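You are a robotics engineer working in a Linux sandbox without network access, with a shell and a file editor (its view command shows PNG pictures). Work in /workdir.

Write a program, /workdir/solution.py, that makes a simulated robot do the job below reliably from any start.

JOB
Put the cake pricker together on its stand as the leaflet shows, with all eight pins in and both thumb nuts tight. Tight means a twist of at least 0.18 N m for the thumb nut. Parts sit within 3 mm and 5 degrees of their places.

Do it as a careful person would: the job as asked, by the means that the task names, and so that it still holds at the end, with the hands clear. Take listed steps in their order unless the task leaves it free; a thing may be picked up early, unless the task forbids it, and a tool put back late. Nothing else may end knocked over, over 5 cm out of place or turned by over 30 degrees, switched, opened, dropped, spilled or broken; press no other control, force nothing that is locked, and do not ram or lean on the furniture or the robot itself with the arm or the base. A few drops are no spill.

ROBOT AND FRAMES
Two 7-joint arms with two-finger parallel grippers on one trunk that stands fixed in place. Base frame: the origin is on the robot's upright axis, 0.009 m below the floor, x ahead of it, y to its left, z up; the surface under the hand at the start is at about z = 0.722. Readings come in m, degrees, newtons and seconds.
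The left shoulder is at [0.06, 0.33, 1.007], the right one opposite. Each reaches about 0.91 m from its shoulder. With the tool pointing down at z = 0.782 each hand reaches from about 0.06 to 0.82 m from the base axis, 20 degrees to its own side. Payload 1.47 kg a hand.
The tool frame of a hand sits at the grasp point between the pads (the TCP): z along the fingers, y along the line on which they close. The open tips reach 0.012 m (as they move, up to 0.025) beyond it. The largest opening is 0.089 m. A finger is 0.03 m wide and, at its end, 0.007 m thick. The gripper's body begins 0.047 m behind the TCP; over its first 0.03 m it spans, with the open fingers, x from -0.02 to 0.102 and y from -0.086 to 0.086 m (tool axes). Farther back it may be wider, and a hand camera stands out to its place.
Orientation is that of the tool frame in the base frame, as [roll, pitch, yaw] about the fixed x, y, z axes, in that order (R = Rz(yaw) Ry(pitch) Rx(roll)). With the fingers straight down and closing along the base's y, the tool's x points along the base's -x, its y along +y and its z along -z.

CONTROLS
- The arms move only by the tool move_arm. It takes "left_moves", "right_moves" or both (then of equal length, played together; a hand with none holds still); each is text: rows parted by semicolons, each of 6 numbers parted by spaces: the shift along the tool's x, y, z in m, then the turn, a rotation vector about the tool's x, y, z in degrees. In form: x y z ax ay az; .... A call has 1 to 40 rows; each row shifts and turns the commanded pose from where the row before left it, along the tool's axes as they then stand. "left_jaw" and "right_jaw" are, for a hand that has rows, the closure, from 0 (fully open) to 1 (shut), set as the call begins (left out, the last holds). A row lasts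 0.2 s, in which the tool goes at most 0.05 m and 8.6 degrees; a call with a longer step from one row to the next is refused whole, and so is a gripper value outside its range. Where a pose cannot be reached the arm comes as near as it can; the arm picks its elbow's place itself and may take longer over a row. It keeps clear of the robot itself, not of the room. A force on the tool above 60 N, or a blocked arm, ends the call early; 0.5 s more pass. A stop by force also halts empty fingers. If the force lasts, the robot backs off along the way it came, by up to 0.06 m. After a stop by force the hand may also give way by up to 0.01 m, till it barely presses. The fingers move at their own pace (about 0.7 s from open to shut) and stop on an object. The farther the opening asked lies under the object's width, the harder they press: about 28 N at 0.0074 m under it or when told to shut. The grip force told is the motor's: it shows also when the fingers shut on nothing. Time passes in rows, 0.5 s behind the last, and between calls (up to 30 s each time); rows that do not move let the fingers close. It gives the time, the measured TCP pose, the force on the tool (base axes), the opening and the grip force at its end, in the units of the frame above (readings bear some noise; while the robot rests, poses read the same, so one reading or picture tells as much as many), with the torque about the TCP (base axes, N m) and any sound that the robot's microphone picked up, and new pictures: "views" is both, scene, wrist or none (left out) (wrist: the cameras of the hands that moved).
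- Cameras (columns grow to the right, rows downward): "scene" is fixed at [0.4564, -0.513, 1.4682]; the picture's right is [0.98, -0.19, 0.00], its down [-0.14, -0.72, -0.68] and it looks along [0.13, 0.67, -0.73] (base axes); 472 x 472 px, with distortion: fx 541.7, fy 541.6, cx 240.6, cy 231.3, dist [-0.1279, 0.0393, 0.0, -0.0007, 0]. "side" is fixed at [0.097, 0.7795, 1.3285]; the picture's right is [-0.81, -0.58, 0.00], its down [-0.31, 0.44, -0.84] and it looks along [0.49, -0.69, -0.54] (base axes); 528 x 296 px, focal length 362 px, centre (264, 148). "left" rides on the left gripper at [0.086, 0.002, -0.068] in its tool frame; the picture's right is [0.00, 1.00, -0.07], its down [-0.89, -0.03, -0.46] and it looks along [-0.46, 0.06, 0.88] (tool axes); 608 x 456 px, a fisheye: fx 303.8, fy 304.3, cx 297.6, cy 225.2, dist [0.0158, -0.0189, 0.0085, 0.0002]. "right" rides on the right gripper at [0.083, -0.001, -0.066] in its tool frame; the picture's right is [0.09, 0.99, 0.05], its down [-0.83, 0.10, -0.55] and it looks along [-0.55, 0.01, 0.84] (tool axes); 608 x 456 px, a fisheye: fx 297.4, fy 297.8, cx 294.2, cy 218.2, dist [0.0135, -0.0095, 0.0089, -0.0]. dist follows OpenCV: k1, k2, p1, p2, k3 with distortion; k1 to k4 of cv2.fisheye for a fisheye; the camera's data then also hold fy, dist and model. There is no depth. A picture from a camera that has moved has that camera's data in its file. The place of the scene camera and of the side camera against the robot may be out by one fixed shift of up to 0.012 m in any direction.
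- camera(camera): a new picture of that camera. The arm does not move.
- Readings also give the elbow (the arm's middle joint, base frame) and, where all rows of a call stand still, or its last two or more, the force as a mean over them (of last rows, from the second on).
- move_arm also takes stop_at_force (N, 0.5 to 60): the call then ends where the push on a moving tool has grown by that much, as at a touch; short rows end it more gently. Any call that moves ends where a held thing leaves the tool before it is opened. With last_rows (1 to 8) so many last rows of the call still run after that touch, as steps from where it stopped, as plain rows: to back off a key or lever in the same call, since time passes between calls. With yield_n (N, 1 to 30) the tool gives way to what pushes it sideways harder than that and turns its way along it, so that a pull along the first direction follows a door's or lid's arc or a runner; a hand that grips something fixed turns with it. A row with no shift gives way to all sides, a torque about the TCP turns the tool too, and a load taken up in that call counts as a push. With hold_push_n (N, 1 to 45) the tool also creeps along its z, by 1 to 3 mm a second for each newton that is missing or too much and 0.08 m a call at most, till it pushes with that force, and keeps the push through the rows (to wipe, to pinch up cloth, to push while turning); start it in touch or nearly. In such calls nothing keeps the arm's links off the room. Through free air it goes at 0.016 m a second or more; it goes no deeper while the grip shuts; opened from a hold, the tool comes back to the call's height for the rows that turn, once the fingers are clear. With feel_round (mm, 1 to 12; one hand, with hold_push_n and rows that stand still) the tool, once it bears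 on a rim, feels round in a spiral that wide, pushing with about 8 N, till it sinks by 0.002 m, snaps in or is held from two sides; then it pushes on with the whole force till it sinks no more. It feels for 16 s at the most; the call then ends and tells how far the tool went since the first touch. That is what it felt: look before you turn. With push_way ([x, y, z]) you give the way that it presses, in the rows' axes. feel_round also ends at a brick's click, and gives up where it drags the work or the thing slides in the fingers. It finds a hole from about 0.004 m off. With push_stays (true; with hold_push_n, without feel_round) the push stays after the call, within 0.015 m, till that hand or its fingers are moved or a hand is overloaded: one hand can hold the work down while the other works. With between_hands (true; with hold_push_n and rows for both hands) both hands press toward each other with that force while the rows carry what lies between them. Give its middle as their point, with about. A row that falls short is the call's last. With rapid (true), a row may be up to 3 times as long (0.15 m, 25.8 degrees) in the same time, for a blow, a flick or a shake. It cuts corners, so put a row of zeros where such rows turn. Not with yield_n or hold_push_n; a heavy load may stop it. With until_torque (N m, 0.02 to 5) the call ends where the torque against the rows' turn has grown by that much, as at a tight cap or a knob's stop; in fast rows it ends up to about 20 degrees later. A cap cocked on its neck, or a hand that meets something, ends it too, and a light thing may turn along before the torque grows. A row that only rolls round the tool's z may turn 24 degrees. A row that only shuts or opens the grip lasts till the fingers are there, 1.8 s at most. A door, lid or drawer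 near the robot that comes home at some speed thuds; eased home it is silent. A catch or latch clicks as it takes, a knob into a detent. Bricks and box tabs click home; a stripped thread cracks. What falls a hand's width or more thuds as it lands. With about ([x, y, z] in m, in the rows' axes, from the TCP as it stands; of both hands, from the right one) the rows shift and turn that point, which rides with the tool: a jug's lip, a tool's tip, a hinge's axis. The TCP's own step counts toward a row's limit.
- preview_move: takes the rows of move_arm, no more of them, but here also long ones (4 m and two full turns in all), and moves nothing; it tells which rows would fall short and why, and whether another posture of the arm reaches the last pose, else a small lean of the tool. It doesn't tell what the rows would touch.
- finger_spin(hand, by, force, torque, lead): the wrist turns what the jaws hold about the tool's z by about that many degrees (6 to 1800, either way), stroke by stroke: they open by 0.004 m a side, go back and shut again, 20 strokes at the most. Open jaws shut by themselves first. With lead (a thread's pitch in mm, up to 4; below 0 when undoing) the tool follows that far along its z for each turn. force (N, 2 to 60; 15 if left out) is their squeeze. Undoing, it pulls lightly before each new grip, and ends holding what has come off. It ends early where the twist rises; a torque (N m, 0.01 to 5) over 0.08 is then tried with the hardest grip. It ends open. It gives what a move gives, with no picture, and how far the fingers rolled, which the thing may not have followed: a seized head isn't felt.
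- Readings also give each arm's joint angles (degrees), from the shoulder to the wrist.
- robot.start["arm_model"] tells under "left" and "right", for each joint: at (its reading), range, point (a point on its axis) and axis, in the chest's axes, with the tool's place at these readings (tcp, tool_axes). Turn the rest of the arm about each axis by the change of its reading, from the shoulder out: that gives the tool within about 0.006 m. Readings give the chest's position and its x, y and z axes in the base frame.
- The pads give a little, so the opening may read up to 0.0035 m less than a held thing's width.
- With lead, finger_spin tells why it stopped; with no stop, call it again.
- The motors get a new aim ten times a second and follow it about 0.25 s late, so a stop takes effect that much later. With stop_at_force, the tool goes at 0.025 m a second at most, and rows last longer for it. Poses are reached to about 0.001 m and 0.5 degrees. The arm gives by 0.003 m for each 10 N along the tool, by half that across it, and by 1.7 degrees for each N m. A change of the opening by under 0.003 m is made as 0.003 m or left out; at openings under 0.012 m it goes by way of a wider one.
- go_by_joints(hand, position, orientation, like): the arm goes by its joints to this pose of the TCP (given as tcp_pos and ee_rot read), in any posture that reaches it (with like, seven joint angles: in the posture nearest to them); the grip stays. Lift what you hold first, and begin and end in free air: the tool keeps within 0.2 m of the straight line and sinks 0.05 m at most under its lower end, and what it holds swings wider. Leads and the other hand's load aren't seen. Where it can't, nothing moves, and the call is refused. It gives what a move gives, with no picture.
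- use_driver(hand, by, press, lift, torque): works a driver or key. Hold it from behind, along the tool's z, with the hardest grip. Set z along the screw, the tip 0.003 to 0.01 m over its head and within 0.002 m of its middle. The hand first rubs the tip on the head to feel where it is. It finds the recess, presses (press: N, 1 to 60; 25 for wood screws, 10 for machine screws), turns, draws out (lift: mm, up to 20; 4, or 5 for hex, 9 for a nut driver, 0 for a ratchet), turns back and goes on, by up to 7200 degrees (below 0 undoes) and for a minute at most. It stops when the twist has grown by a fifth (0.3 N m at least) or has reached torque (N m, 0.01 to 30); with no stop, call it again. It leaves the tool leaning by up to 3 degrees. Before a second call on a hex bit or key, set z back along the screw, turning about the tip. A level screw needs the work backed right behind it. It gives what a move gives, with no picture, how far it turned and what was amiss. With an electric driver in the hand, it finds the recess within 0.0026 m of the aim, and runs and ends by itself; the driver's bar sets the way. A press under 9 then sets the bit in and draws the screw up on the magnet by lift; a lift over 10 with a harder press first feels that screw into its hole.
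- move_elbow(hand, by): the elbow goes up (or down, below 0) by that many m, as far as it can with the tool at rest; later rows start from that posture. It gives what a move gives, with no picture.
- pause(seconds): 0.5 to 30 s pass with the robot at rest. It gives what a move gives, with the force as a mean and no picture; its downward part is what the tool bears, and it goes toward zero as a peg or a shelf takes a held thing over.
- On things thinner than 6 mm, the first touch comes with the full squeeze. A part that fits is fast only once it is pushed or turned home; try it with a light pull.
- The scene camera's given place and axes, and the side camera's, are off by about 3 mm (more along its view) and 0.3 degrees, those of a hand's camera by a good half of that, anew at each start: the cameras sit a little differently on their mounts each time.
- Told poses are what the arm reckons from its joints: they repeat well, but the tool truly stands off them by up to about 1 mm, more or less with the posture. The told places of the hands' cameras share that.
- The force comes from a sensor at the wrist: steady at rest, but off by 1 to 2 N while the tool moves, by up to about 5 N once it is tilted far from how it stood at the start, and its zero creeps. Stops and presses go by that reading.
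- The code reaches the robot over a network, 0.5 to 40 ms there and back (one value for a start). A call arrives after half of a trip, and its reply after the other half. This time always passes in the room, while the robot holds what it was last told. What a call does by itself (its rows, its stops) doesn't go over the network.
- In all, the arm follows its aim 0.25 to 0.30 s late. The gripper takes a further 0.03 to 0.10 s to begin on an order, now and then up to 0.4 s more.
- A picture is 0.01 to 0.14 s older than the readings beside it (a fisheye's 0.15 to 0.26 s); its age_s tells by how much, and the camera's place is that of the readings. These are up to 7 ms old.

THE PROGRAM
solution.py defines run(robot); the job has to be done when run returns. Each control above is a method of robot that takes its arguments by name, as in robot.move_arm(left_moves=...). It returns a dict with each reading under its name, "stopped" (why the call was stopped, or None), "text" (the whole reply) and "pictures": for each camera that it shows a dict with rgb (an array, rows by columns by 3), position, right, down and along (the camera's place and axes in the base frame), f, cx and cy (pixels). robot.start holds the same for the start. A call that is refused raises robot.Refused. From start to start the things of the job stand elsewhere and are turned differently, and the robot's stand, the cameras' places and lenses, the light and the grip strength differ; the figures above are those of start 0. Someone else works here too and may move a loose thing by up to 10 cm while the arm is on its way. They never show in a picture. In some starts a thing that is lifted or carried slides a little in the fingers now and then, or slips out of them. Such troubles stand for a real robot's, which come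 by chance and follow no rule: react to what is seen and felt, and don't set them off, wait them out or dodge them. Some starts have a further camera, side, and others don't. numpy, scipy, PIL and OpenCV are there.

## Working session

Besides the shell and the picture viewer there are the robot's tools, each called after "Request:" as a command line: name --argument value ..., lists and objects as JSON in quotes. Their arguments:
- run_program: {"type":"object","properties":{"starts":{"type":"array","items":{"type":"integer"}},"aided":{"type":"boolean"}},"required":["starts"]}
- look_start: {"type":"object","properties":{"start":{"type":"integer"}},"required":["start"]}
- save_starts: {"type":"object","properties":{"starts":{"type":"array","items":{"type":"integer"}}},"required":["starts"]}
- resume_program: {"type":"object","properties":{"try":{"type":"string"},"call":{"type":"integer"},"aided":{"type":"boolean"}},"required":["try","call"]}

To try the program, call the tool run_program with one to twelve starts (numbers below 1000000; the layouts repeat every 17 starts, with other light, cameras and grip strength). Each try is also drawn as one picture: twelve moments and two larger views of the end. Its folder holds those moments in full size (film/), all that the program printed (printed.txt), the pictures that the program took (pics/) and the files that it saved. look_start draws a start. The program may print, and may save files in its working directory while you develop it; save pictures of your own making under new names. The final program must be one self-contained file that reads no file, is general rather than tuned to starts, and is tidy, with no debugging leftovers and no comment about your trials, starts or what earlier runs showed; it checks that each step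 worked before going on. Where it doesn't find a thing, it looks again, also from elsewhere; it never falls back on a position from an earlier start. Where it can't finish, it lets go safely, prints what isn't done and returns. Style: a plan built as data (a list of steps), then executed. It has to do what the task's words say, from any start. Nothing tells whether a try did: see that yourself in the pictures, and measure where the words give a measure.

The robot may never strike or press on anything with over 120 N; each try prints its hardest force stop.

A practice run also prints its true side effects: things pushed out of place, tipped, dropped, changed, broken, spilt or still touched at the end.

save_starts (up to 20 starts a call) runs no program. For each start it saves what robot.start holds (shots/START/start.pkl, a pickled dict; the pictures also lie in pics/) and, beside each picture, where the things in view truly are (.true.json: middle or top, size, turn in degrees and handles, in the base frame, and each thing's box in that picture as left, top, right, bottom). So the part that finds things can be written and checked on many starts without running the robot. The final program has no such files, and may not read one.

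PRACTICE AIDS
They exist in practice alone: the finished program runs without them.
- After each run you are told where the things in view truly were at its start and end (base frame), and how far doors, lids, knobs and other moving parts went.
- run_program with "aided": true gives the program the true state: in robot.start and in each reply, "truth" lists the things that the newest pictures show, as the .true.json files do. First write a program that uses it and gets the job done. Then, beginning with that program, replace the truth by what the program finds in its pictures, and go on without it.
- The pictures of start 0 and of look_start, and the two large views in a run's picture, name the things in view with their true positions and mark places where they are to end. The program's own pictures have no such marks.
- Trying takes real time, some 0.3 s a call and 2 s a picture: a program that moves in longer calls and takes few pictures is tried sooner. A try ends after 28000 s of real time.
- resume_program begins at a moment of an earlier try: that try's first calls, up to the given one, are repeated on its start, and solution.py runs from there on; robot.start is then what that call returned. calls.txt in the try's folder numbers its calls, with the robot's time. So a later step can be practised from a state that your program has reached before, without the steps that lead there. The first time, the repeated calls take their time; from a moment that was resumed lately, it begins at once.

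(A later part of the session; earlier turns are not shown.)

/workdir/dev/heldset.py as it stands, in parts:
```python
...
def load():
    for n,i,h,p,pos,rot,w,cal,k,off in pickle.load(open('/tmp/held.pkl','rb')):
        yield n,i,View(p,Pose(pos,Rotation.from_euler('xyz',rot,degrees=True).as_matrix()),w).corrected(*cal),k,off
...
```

View /tmp/m.png

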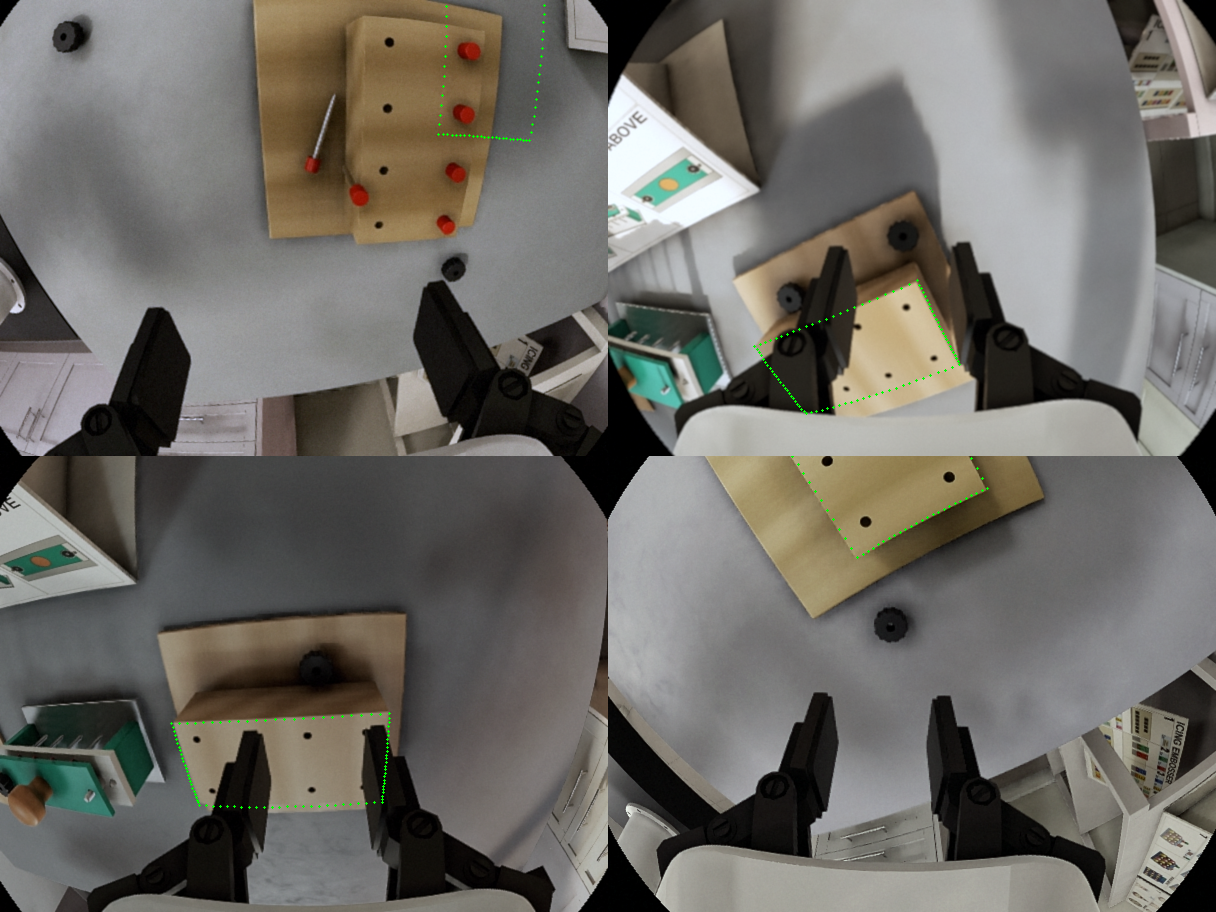

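```bash
cd /workdir; python3 - <<'EOF'
import pickle,numpy as np
np.set_printoptions(precision=1,suppress=True,linewidth=170)
for s in (26,25,28):
    d,_=pickle.load(open(f'runs/029_start{s}/state1.pkl','rb')); print(s,[tuple((p[1]*1000).round(1).tolist()) for p in d['pins']], d['strays'])
EOF
grep -E "grasp|draw_pin" runs/029_start26/notes.txt | head -5; cp -r src /tmp/src_v3
```

```text
26 [(640.0, -159.1, 854.6), (684.4, -206.0, 854.7), (690.2, -166.3, 854.6), (612.4, -206.4, 852.7), (678.7, -245.5, 854.9), (672.7, -285.3, 854.6), (609.3, -249.9, 854.3), (601.7, -283.6, 854.1), (1080.1, 43.7, 860.1), (1127.3, 126.3, 844.4)] [array([ 1.1, -0.1,  0.9])]
25 [(628.6, -41.5, 817.6), (681.0, -74.8, 817.6), (692.0, -18.7, 817.0), (621.2, -132.2, 817.4), (685.3, -113.2, 817.1), (632.7, -80.1, 817.5), (689.5, -151.6, 817.6), (622.7, -171.6, 814.7)] []
28 [(703.2, -133.0, 766.8), (641.9, -116.6, 764.2), (692.7, -204.5, 766.2), (697.9, -168.6, 766.0), (653.4, -161.9, 765.7), (687.0, -239.5, 767.0), (631.4, -187.5, 763.8), (642.8, -233.0, 766.7)] []
44    grasp c12 [ 640.  -159.1  854.6] y0.00 t0.0 left h-40 l20
47    draw_pin  [ 639.8 -159.4  854.6] y0.00 t0.0 d [-0.2 -0.3  0. ] q1.00
60    grasp c12 [ 612.4 -206.4  852.7] y0.00 t0.0 right h13 l20
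63    draw_pin  [ 612.4 -206.4  852.7] y0.00 t0.0 d [0. 0. 0.] q0.00
104    grasp c100 [ 601.6 -284.   853.1] y0.00 t0.0 right h5 l20
```

```bash
cd /workdir; ls; wc src/*.py; cat src/00_head.py src/10_parts.py src/40_hand.py
```

```text
dev
pics
runs
shots
solution.py
src
start0
summ.py
  135   514  4133 src/00_head.py
   44   296  1830 src/10_parts.py
  313  1911 15450 src/20_view.py
  222  1627 12261 src/30_find.py
  218  1061  9441 src/40_hand.py
  202  1182 10129 src/50_job.py
  419  2695 23306 src/60_steps.py
   46   219  1898 src/70_plan.py
 1599  9505 78448 total
"""Assemble the cake pricker on its stand: plate, eight pins, cover and two thumb nuts.

The parts are found with the hand cameras by fitting their known proportions to the pictures.
The job is a list of steps (see make_plan); each step is checked before the next begins.
"""
import itertools
from collections import namedtuple
from functools import cache, cached_property, partial

import cv2
import numpy as np
from scipy import ndimage
from scipy.optimize import linear_sum_assignment
from scipy.spatial.transform import Rotation

MM = 0.001
UP = np.array([0.0, 0.0, 1.0])
FLAT = np.array([1.0, 1.0, 0.0])


class Setback(Exception):
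    """A step did not go as expected; it may be tried again after a new look."""


# ---------------------------------------------------------------- geometry

def norm(v):
    return np.linalg.norm(v, axis=-1)


def unit(v):
    v = np.asarray(v, float)
    return v / (norm(v)[..., None] + 1e-12)


def wrap(angle, period=360.0):
    return (angle + period / 2) % period - period / 2


def bearing(v):
    return np.degrees(np.arctan2(v[1], v[0]))


def toward(heading):
    return np.array([np.cos(np.radians(heading)), np.sin(np.radians(heading)), 0.0])


def turn(axis, angle):
    return Rotation.from_rotvec(unit(axis) * angle, degrees=True).as_matrix()


def turn_vector(matrix):
    return Rotation.from_matrix(matrix).as_rotvec(degrees=True)


def angle_between(a, b):
    return np.degrees(np.arccos(np.clip((unit(a) * unit(b)).sum(-1), -1, 1)))


def turn_onto(a, b):
    """The least rotation that turns one direction into another."""
    return turn(np.cross(a, b), angle_between(a, b))


class Pose:
    """Place and axes of a tool or part, and the part's size against its nominal one."""

    def __init__(self, place, axes=None, size=(1.0, 1.0, 1.0)):
        self.place = np.array(place, float)
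        self.axes = np.eye(3) if axes is None else np.array(axes, float)
        self.size = np.array(size, float)

    def at(self, points):
        return self.place + (np.asarray(points, float) * self.size) @ self.axes.T

    def local(self, points):
        return (np.asarray(points, float) - self.place) @ self.axes / self.size

    def shifted(self, by):
        return Pose(self.place + by, self.axes, self.size)

    def raised(self, by):
        return self.shifted(UP * by)

    def turned(self, rotation, about=None):
        about = self.place if about is None else about
        return Pose(about + rotation @ (self.place - about), rotation @ self.axes, self.size)

    def carried(self, old, new):
        """Where this pose goes when it is fixed to a frame that moves from old to new."""
        return self.turned(new.axes @ old.axes.T, old.place).shifted(new.place - old.place)

    @property
    def heading(self):
        return bearing(self.axes[:, 0])

    @property
    def tilt(self):
        return angle_between(self.axes[:, 2], UP)


ORIGIN = Pose((0, 0, 0))


def box(xs, ys, zs):
    return np.array(list(itertools.product(xs, ys, zs)), float) * MM


def cylinder(radius, zs):
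    return np.array([radius * toward(a) + z * UP for z in zs for a in range(0, 360, 15)]) * MM


def clearance(points, obstacles):
    """The least distance from points to obstacles, each a pose and a box; negative inside one."""
    least = np.inf
    for pose, corners in obstacles:
        local = pose.local(points)
        outside = np.maximum(corners.min(0) - local, local - corners.max(0))
        least = min(least, (norm(np.maximum(outside, 0)) + np.minimum(outside.max(1), 0)).min())
    return least


def cheapest(options):
    """The option, a tuple that begins with its cost, that costs least."""
    return min(options, key=lambda option: option[0])


def search_pattern(pitch, length, breadth):
    """Level offsets on a honeycomb within an ellipse of these half axes (mm), likeliest first."""
    grid = np.array([(i + j % 2 / 2, j * 0.87, 0) for i in range(-9, 10) for j in range(-9, 10)]) * pitch
    spread = np.hypot(grid[:, 0] / length, grid[:, 1] / breadth)
    order = np.argsort(spread, kind="stable")
    return grid[order][spread[order] <= 1] * MM


# ---------------------------------------------------------------- the parts' proportions
# Figures are nominal millimetres; the true width and height scales are measured in each run.

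Shape = namedtuple("Shape", "colour solids screens roughness", defaults=((), 0.0))

STAND_TOP = 58 * MM
STAND = Shape("teal", [box((side * 77, side * 89), (-27.7, 27.7), (-51.6, -0.3)) for side in (-1, 1)])
DOWEL_HEIGHT = 13 * MM

PLATE_THICKNESS = 8 * MM
PLATE_WIDTH = 56 * MM
PLATE = Shape("white", [box((-92, 92), (-28, 28), (-8, 0))])
PIN_HOLES = box((45, 15, -15, -45), (-17, 17), (0,))
BACK_ROW, FRONT_ROW = (0, 2, 4, 6), (1, 3, 5, 7)
DOWEL_HOLES = box((83, -83), (0,), (0,))
STUDS = box((68, -68), (0,), (0,))
STUD_HEIGHT = 25 * MM

HEAD_WIDTH = 11 * MM
HEAD_HEIGHT = 10 * MM
SHAFT_LENGTH = 48 * MM
LYING_SLOPE = -4.8
HEAD = Shape("red", [cylinder(5.4, (-4.75, 4.75))])
BLOCK_HOLES = box((-60, -20, 20, 60), (-25, 25), (0,))

COVER_THICKNESS = 5 * MM
KNOB_WIDTH = 38 * MM
KNOB = np.vstack([cylinder(21, (17, 38)), cylinder(14, (0, 44))])
COVER = Shape("teal", [box((-78, 78), (-27.9, 27.9), (-5.2, 0))], screens=[KNOB])

NUT_WIDTH = 25 * MM
NUT_HEIGHT = 15 * MM
NUT = Shape("dark", [cylinder(12.6, (-11.3, -0.3))], roughness=0.6 * MM)

# Heights of the upper faces of the mounted parts above the top of the stand.
PLATE_LEVEL = PLATE_THICKNESS
COVER_LEVEL = PLATE_LEVEL + HEAD_HEIGHT + COVER_THICKNESS

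# Room that the stand takes up with the plate and pins on it, and that the cover and nuts add, from its top.
ASSEMBLY = [box((-94, 94), (-50, 50), (-90, -52)), box((-92, 92), (-28, 28), (-90, 9)),
            box((-51, 51), (-23, 23), (0, 19)), box((61, 86), (-7, 7), (0, 33)), box((-86, -61), (-7, 7), (0, 33))]
COVERING = [box((-81, 81), (-28, 28), (0, 23)), box((-81, 81), (-13, 13), (0, 45)), box((-19, 19), (-19, 19), (0, 65))]


# ---------------------------------------------------------------- the hands

FULL_OPENING = 0.089
FINGER_HALF = 0.015
CAMERA_AT = np.array([0.085, 0.0, -0.067])


def attitude(heading, lean=0.0):
    """Tool axes with the camera side toward the heading and the fingers leaning that way from plumb."""
    return Rotation.from_euler("ZY", (heading, -lean), degrees=True).as_matrix() @ np.diag([1.0, -1.0, -1.0])


def tool_heading(axes):
    return bearing(axes[:, 1]) + 90


def tool_for(point, axes, held_at):
    """The tool pose that brings a point given in tool axes to a point in the room."""
    return Pose(point - axes @ np.asarray(held_at, float), axes)


def pinch(point, heading, lean, width):
    """The tool pose for a grip of this width at a point, with the fingers' lowest edge level with it."""
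    inset = np.clip(1.5 * MM / np.tan(np.radians(max(abs(lean), 1))), min(width / 4, 6 * MM), FINGER_HALF)
    inset *= min(1, (60 - abs(lean)) / 20)
    side = 1 if lean >= 0 else -1
    corner = (-side * FINGER_HALF, 0, tip_reach(width))
    return tool_for(point - toward(heading) * side * inset, attitude(heading, lean), corner)


def upright_lean(held):
    """The lean of the tool at which a held part stands upright."""
    return np.degrees(np.arctan2(held.axes[0, 2], -held.axes[2, 2]))


@cache
def gripper_hull(opening):
    """Points on the outside of the fingers, their linkage, the camera and the wrist (tool axes)."""
    gap, tip = opening / 2 / MM, tip_reach(opening) / MM
    parts = [box((20, 60, 102), (-24, 0, 24), (-47, -95)), cylinder(46, range(-200, -79, 20)),
             cylinder(100, (-215,)), cylinder(116, (-250,))]
    for side in (-1, 1):
        for back, outer in ((0, 7), (8, 8), (16, 12), (26, 15), (38, 22), (50, 34), (72, 52)):
            half = 15 if back < 50 else 20
            parts.append(box(np.linspace(-half, half, 5), (side * gap, side * (gap + outer)), (tip - back,)))
    return np.vstack(parts)


def crowding(tool, opening, obstacles):
    """A cost that grows as the gripper at this pose comes near the obstacles."""
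    gap = clearance(tool.at(gripper_hull(opening)), obstacles) / MM
    return max(0, 12 - gap) + 15 * max(0, 4 - gap)


class Hand:
    """One arm with its gripper and camera. Its aim is the pose last commanded."""

    def __init__(self, robot, side):
        self.robot, self.side = robot, side
        self.sign = 1 if side == "left" else -1
        self.reply = robot.start
        self.aim, self.taken_at = self.pose, None
        self.mount, self.gains = np.zeros(3), np.ones(3, np.float32)
        model = robot.start["arm_model"][side]
        joints = np.array(model["point"])
        self.shoulder = joints[0] + robot.start["chest position"]
        self.span = norm(joints[3] - joints[0]) + norm(joints[4] - joints[3])
        wrist, along = model["tcp"] - joints[5], np.array(model["axis"][6])
        self.wrist_offset, self.tool_length = norm(np.cross(wrist, along)), abs(wrist @ along)

    def reading(self, name):
        return self.reply[f"{self.side}_{name}"]

    @property
    def pose(self):
        axes = Rotation.from_euler("xyz", self.reading("ee_rot"), degrees=True).as_matrix()
        return Pose(self.reading("tcp_pos"), axes)

    @property
    def width(self):
        return self.reading("width")

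    @property
    def force(self):
        return np.array(self.reading("contact_force"))

    @property
    def twist(self):
        return self.reading("wrist_torque")[2]

    def outward(self, point):
        return bearing(point - self.shoulder)

    def wrist_turn(self, pose):
        return wrap(tool_heading(pose.axes) - self.outward(pose.place))

    def spare_reach(self, pose):
        """How much farther the arm could stretch with the tool at this pose; negative if out of reach."""
        flange = (pose.at((0, 0, -self.tool_length)) - self.shoulder) @ pose.axes
        return self.span - np.hypot(flange[2], norm(flange[:2]) - self.wrist_offset)

    def within_reach(self, pose):
        """The pose, drawn toward the shoulder at its height if it is too far out."""
        for _ in range(5):
            pose = pose.shifted(toward(self.outward(pose.place)) * min(0, self.spare_reach(pose) - 0.5 * MM))
        return pose

    def strain(self, pose):
        """A cost that grows as a pose nears the end of the arm's reach or of the wrist's range."""
        spare = self.spare_reach(pose) / MM
        return (max(0, 15 - spare) + 200 * max(0, 2 - spare)
                + 0.02 * abs(self.wrist_turn(pose)) + 2 * max(0, abs(self.wrist_turn(pose)) - 135))

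    def call(self, control, **arguments):
        self.reply = getattr(self.robot, control)(**arguments)
        return self.reply

    def view(self):
        """The picture in the last reply."""
        return View(self.reply["pictures"][self.side], self.pose, self.width).corrected(self.mount, self.gains)

    def path(self, goals, step):
        """Poses a row apart that lead through the goals, turning the wrist the way its range allows."""
        poses, here = [], self.aim
        wrist = self.sign * self.reading("joint angles")[6]
        wrist += wrap(self.wrist_turn(here) - wrist)
        for goal in goals:
            swing = wrap(tool_heading(goal.axes) - tool_heading(here.axes))
            if abs(swing) > 20:
                swing = self.wrist_turn(goal) - wrist + self.outward(goal.place) - self.outward(here.place)
            wrist += swing - self.outward(goal.place) + self.outward(here.place)
            rest = turn_vector((turn(UP, swing) @ here.axes).T @ goal.axes)
            count = max(1, int(np.ceil(max(norm(goal.place - here.place) / step, (abs(swing) + norm(rest)) / 8))))
            for t in np.arange(1, count + 1) / count:
                axes = turn(UP, swing * t) @ here.axes @ turn(rest, norm(rest) * t)
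                poses.append(self.within_reach(Pose(here.place + t * (goal.place - here.place), axes)))
            here = goal
        return poses

    def play(self, poses, opening=None, look=False, **options):
        """Run through the poses, one a row; tells whether a touch or the like ended it early."""
        for first in range(0, len(poses), 40):
            rows = []
            for pose in poses[first:first + 40]:
                row = np.append(self.aim.local(pose.place), turn_vector(self.aim.axes.T @ pose.axes))
                rows.append(" ".join(f"{value:.6f}" for value in row))
                self.aim = pose
            arguments = {f"{self.side}_moves": "; ".join(rows), **options}
            if opening is not None:
                arguments[f"{self.side}_jaw"] = float(np.clip(1 - opening / FULL_OPENING, 0, 1))
            if look and first + 40 >= len(poses):
                arguments["views"] = "wrist"
            if self.call("move_arm", **arguments)["stopped"]:
                self.aim = self.pose
                return True
        return False

    def move(self, *goals, step=0.04, opening=None, look=False):
        """Move through free air and come to rest."""
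        goals = goals or [self.aim]
        for _ in range(3):
            poses = self.path(goals, step)
            if self.play(poses + poses[-1:] * 2, opening, look):
                raise Setback(f"the {self.side} hand was stopped: {self.reply['stopped']}")
            if norm(self.pose.at(CAMERA_AT) - self.aim.at(CAMERA_AT)) < 2.5 * MM:
                return
            self.aim, goals = self.pose, goals[-1:]
            if norm(self.force) > 8:
                break
        raise Setback(f"the {self.side} hand did not reach its pose")

    def look(self, *goals, step=0.04, opening=None):
        self.move(*goals, step=step, opening=opening, look=True)
        return self.view()

    def feel(self, goal, force, step=0.002):
        """Move gently toward a goal; tells whether something was touched on the way."""
        before = self.force
        return self.play(self.path([goal] * 3, step), stop_at_force=force) or norm(self.force - before) > force

    def weigh(self):
        """The downward force that the tool bears at rest."""
        return -self.call("pause", seconds=1.0)[f"{self.side}_mean force"][2]

    def set_opening(self, opening):
        self.play([self.aim] * 3, opening)

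    def grip(self, width, name):
        self.set_opening(0)
        self.taken_at = self.aim
        if abs(self.width - width) > 1.5 * MM + 0.06 * width:
            raise Setback(f"the {self.side} hand did not get a proper hold of the {name}")

    @property
    def holds(self):
        return self.taken_at is not None and self.width > 1.5 * MM

    def release(self, rise=0.035):
        """Open the fingers a little and draw them up and away."""
        self.set_opening(self.width + 8 * MM)
        self.taken_at = None
        self.move(self.aim.raised(rise), step=0.015)

    def spin(self, angle, torque):
        """Screw the nut between the fingers on by an angle at most; tells whether it resisted with the torque."""
        stopped = self.call("finger_spin", hand=self.side, by=angle, force=15, torque=torque, lead=0.8)["stopped"]
        self.aim = self.pose
        if stopped and "twist" not in stopped:
            raise Setback(f"the {self.side} hand was stopped: {stopped}")
        return bool(stopped)

    def raise_elbow(self):
        try:
            self.call("move_elbow", hand=self.side, by=0.3)
        except self.robot.Refused:
            pass
```

```bash
cd /workdir; cat src/50_job.py src/70_plan.py
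```

```text
# ---------------------------------------------------------------- the workplace

# Rounds of looks over the table: for each hand, places of the TCP (x, y) and leans.
SWEEPS = ({"right": ((0.57, -0.32, 28), (0.64, -0.08, 32)), "left": ((0.58, 0.48, 28), (0.62, 0.22, 32))},
          {"left": ((0.70, 0.12, 38), (0.71, 0.42, 36)), "right": ((0.72, -0.32, 38), (0.72, -0.10, 40))},
          {"right": ((0.46, -0.02, 12), (0.45, -0.30, 12)), "left": ((0.45, 0.42, 12), (0.46, 0.14, 12))})

# The stand and the flat parts that are stacked on it, with the heights of their origins above its top.
Layer = namedtuple("Layer", "name shape level fit find")
STAND_LAYER = Layer("stand", STAND, 0.0, partial(fit_outline, STAND), find_stand)
PLATE_LAYER = Layer("pin plate", PLATE, PLATE_LEVEL, fit_plate, find_plate)
COVER_LAYER = Layer("cover", COVER, COVER_LEVEL, partial(fit_outline, COVER), find_cover)

ANY_WAY = freedom(0.01, 0.01, 5, 5)
ON_THE_LEVEL = freedom(0.01, 0.5 * MM, 0, 5)
IN_PLAIN_SIGHT = np.array([0.039, 0.0, 0.117])


class Workplace:
    """What is known of the table and the parts, and how the hands get about and look."""

    def __init__(self, robot):
        self.hands = {side: Hand(robot, side) for side in ("left", "right")}
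        self.table = np.mean([hand.pose.place[2] for hand in self.hands.values()]) - 0.3
        self.size = np.ones(3)
        self.stand, self.top, self.filled = None, STAND_LAYER, set()
        self.loose, self.pins, self.strays, self.nuts, self.block = {}, [], [], [], []
        self.screwed_on, self.attempt, self.tried = set(), 0, []

    @property
    def tall(self):
        return self.size[2]

    @property
    def travel_height(self):
        return self.table + 0.035 + 0.165 * self.tall

    @property
    def open_spot(self):
        """A point on the open table in front of the stand."""
        return self.stand.at((0, 0.135, 0)) * FLAT + UP * self.table

    def home(self, layer):
        """The pose of a layer on the stand."""
        return self.stand.raised(layer.level * self.tall)

    def obstacles(self):
        found = self.block + [(self.stand, corners) for corners in ASSEMBLY + COVERING * (self.top is COVER_LAYER)]
        if self.loose.get("cover"):
            found += [(self.loose["cover"], corners) for corners in (*COVER.solids, KNOB)]
        return found

    def hazard(self, tool, opening, obstacles):
        """A cost that grows as the gripper nears the obstacles, or its camera or the wrist the table."""
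        hull = gripper_hull(opening)
        height = (tool.at(hull[hull[:, 2] < -0.04])[:, 2].min() - self.table) / MM
        return crowding(tool, opening, obstacles) + max(0, 30 - height) + 15 * max(0, 12 - height)

    # ---- getting about

    def rest(self, hand):
        place = np.array([0.40, 0.56 * hand.sign, self.table + 0.28])
        if norm(hand.aim.place - place) > 0.1:
            hand.move(*self.route(hand, Pose(place, attitude(hand.outward(place)))))
            hand.raise_elbow()

    def clear_hands(self):
        for hand in sorted(self.hands.values(), key=lambda hand: -hand.aim.place[2]):
            self.rest(hand)

    def take_turn(self, hand):
        """Send the other hand to its resting place."""
        for other in self.hands.values():
            if other is not hand:
                self.rest(other)

    def way_up(self, pose):
        """Poses that lead to the travelling height and an easy lean: first straight up, then also back."""
        rise = max(0, self.travel_height - pose.place[2])
        first, lean = min(rise, 0.04), 180 - pose.tilt
        back = pose.axes[:, 2] * FLAT * min(1.2, -1.8 * pose.axes[2, 2])
        top = pose.raised(rise).shifted(-back * (rise - first))
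        if lean > 45:
            return [pose.raised(first), top.turned(turn(np.cross(UP, pose.axes[:, 2]), lean - 40))]
        return [pose.raised(first), top] if rise > MM else []

    def route(self, hand, goal):
        """Poses that lead to a goal over everything that stands on the table."""
        here = hand.aim
        if norm((goal.place - here.place) * FLAT) < 0.015 and norm(turn_vector(here.axes.T @ goal.axes)) < 12:
            return [goal]
        return self.way_up(here) + self.way_up(goal)[::-1] + [goal]

    def go_and_look(self, hand, goal, opening=None):
        self.take_turn(hand)
        return hand.look(*self.route(hand, goal), opening=opening)

    def nearest_hand(self, point):
        return min(self.hands.values(), key=lambda hand: norm(hand.shoulder - point))

    # ---- finding the parts

    def sweep(self, looks):
        views = []
        for side, places in looks.items():
            hand, own = self.hands[side], []
            self.clear_hands()
            for x, y, lean in places:
                place = np.array([x, y, self.table + 0.27])
                goal = Pose(place, attitude(hand.outward(place) / 2, lean))
                own.append(hand.look(*self.route(hand, goal), opening=FULL_OPENING))
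            if not hand.mount.any():
                hand.mount, hand.gains = mount_error(own), colour_gains(own)
            views += [view.corrected(hand.mount, hand.gains) for view in own]
        return views

    def survey(self):
        """Look over the table, from further places as long as something is missing."""
        views = []
        for looks in SWEEPS:
            views += self.sweep(looks)
            heads = np.reshape(crossings(views, "red", 4.3 * MM, 8.5 * MM), (-1, 3))
            seen = self.track_stand(views) if self.stand is not None else self.measure_stand(views, heads)
            if seen and self.take_stock(views, heads):
                return
        if not seen:
            raise Setback(f"the {self.top.name} is not to be seen")

    def measure_stand(self, views, heads):
        """Find the stand for the first time, and from it the table's height and the parts' size."""
        if not len(heads):
            return False
        level = np.abs(heads[:, None, 2] - heads[None, :, 2]) < 4 * MM
        height = np.median(heads[level[level.sum(1).argmax()], 2]) - HEAD_HEIGHT / 2
        unknown = freedom(0.02, 0.02, 0, 10, 0.1, 0.1)
        stand = find_stand(views, height, self.size, unknown)
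        if stand is None:
            return False
        self.table = stand.place[2] - STAND_TOP * stand.size[2]
        hand = self.nearest_hand(stand.place)
        close = self.go_and_look(hand, tool_for(stand.place, attitude(hand.outward(stand.place), 15), IN_PLAIN_SIGHT))
        stand, share = fit_outline(STAND, stand, views + [close], unknown)
        if min(share, fit_outline(STAND, stand, [close], ON_THE_LEVEL)[1]) < 0.55:
            return False
        self.stand, self.size = stand, stand.size
        self.table = stand.place[2] - STAND_TOP * self.tall
        return True

    def take_stock(self, views, heads):
        """Note where the parts lie that are still to be put on; tells whether all were found."""
        self.loose = {layer.name: layer.find(views, self.table + 0.026 * self.tall, self.size, freedom(0.02, 0.01, 2, 10))
                      for layer in (PLATE_LAYER, COVER_LAYER) if layer.level > self.top.level}
        if self.top is not COVER_LAYER:
            self.sort_pins(heads)
        levels = [self.table + 4 * MM] + [self.stand.place[2], self.home(COVER_LAYER).place[2]] * (self.attempt > 0)
        nuts = [nut for nut in find_nuts(views, levels, self.size)
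                if norm((self.stand.at(STUDS) - nut.place) * FLAT).min() > 8 * MM]
        self.nuts = nuts[:len(STUDS) - len(self.screwed_on)]
        return (None not in self.loose.values() and len(self.nuts) + len(self.screwed_on) == len(STUDS)
                and len(self.pins) + len(self.strays) + len(self.filled) >= len(PIN_HOLES))

    def sort_pins(self, heads):
        """Tell the pins that are still upright at their block from those that have strayed."""
        plate = self.home(PLATE_LAYER)
        known = [pin.place for pin in self.pins]
        seated = plate.at(PIN_HOLES[sorted(self.filled)] + UP * HEAD_HEIGHT / 2)
        self.pins, self.strays = [], []
        for head in heads:
            level = abs(head[2] - self.stand.place[2] - HEAD_HEIGHT / 2) < 9 * MM
            if level and (self.top is STAND_LAYER or any(norm(head - place) < 5 * MM for place in known)):
                self.pins.append(Pose(head, None, self.size))
            elif self.table - 3 * MM < head[2] < plate.place[2] + 0.06 and np.all(norm(seated - head) > 9 * MM):
                self.strays.append(head)
        heads = np.reshape([pin.place for pin in self.pins], (-1, 3))
        block, count = match_pattern(heads, BLOCK_HOLES * self.size, 0.1, 5 * MM)
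        if count >= 4 and not self.filled:
            spread = block.local(heads) / MM
            low, high = spread.min(0) - 15, spread.max(0) + 15
            self.block = [(block, box((low[0], high[0]), (low[1], high[1]), (-100, -4)))]

    def track_stand(self, views):
        """Note where the stand is now, judged by the topmost part on it; tells whether that was seen."""
        guess = self.home(self.top)
        pose, share = self.top.fit(guess, views, ON_THE_LEVEL)
        if share < 0.55:
            pose = self.top.find(views, guess.place[2], self.size, ON_THE_LEVEL)
        if pose is not None:
            self.stand = Pose(self.stand.place + pose.place - guess.place, turn(UP, pose.heading % 180), self.size)
        return pose is not None

    def watch(self, hand, lean=0, opening=None):
        """Take a close look at the stand, from higher up first if it is not where it was."""
        for rise in (0, 0.12, 0):
            point = self.home(self.top).place
            goal = tool_for(point, attitude(hand.outward(point), lean), IN_PLAIN_SIGHT)
            goal = goal.raised(rise + max(0, point[2] + 0.04 + 0.073 * self.tall - goal.place[2]))
            view = self.go_and_look(hand, goal, opening)
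            if self.track_stand([view]) and not rise and norm(self.home(self.top).place - point) < 0.03:
                return view
        raise Setback(f"the {self.top.name} is not where it was")


# ---------------------------------------------------------------- the plan

Step = namedtuple("Step", "title action arguments", defaults=((),))
ATTEMPTS = 6


def make_plan():
    plan = [Step("find the parts", Job.survey),
            Step("put the pin plate on the stand", Job.mount, (PLATE_LAYER,))]
    for row, holes in (("back", BACK_ROW), ("front", FRONT_ROW)):
        plan += [Step(f"put pin {n} into the {row} row", Job.insert_pin, (hole,)) for n, hole in enumerate(holes, 1)]
    plan.append(Step("put the cover on the pins", Job.mount, (COVER_LAYER,)))
    plan += [Step(f"screw on thumb nut {stud + 1}", Job.screw_on, (stud,)) for stud in range(len(STUDS))]
    plan += [Step(f"tighten thumb nut {stud + 1}", Job.tighten, (stud,)) for stud in range(len(STUDS))]
    return plan + [Step("take the hands clear", Job.clear_hands)]


def succeeds(robot, title, action, *arguments):
    try:
        action(*arguments)
    except (Setback, robot.Refused) as trouble:
        print(f"Could not {title}: {trouble}.")
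        return False
    return True


def carry_out(robot, job, step):
    """Try a step a few times, with empty hands and a new look over the table in between."""
    job.tried = []
    for job.attempt in range(ATTEMPTS):
        if job.attempt and step.action is not Job.survey:
            succeeds(robot, "find the parts again", job.survey)
        if succeeds(robot, step.title, step.action, job, *step.arguments):
            return True
        succeeds(robot, "let go", job.let_go)
    return False


def run(robot):
    job, plan = Job(robot), make_plan()
    for number, step in enumerate(plan):
        if not carry_out(robot, job, step):
            succeeds(robot, "take the hands clear", job.clear_hands)
            print("Not done: " + "; ".join(step.title for step in plan[number:]) + ".")
            return
    print("The cake pricker is put together.")
```

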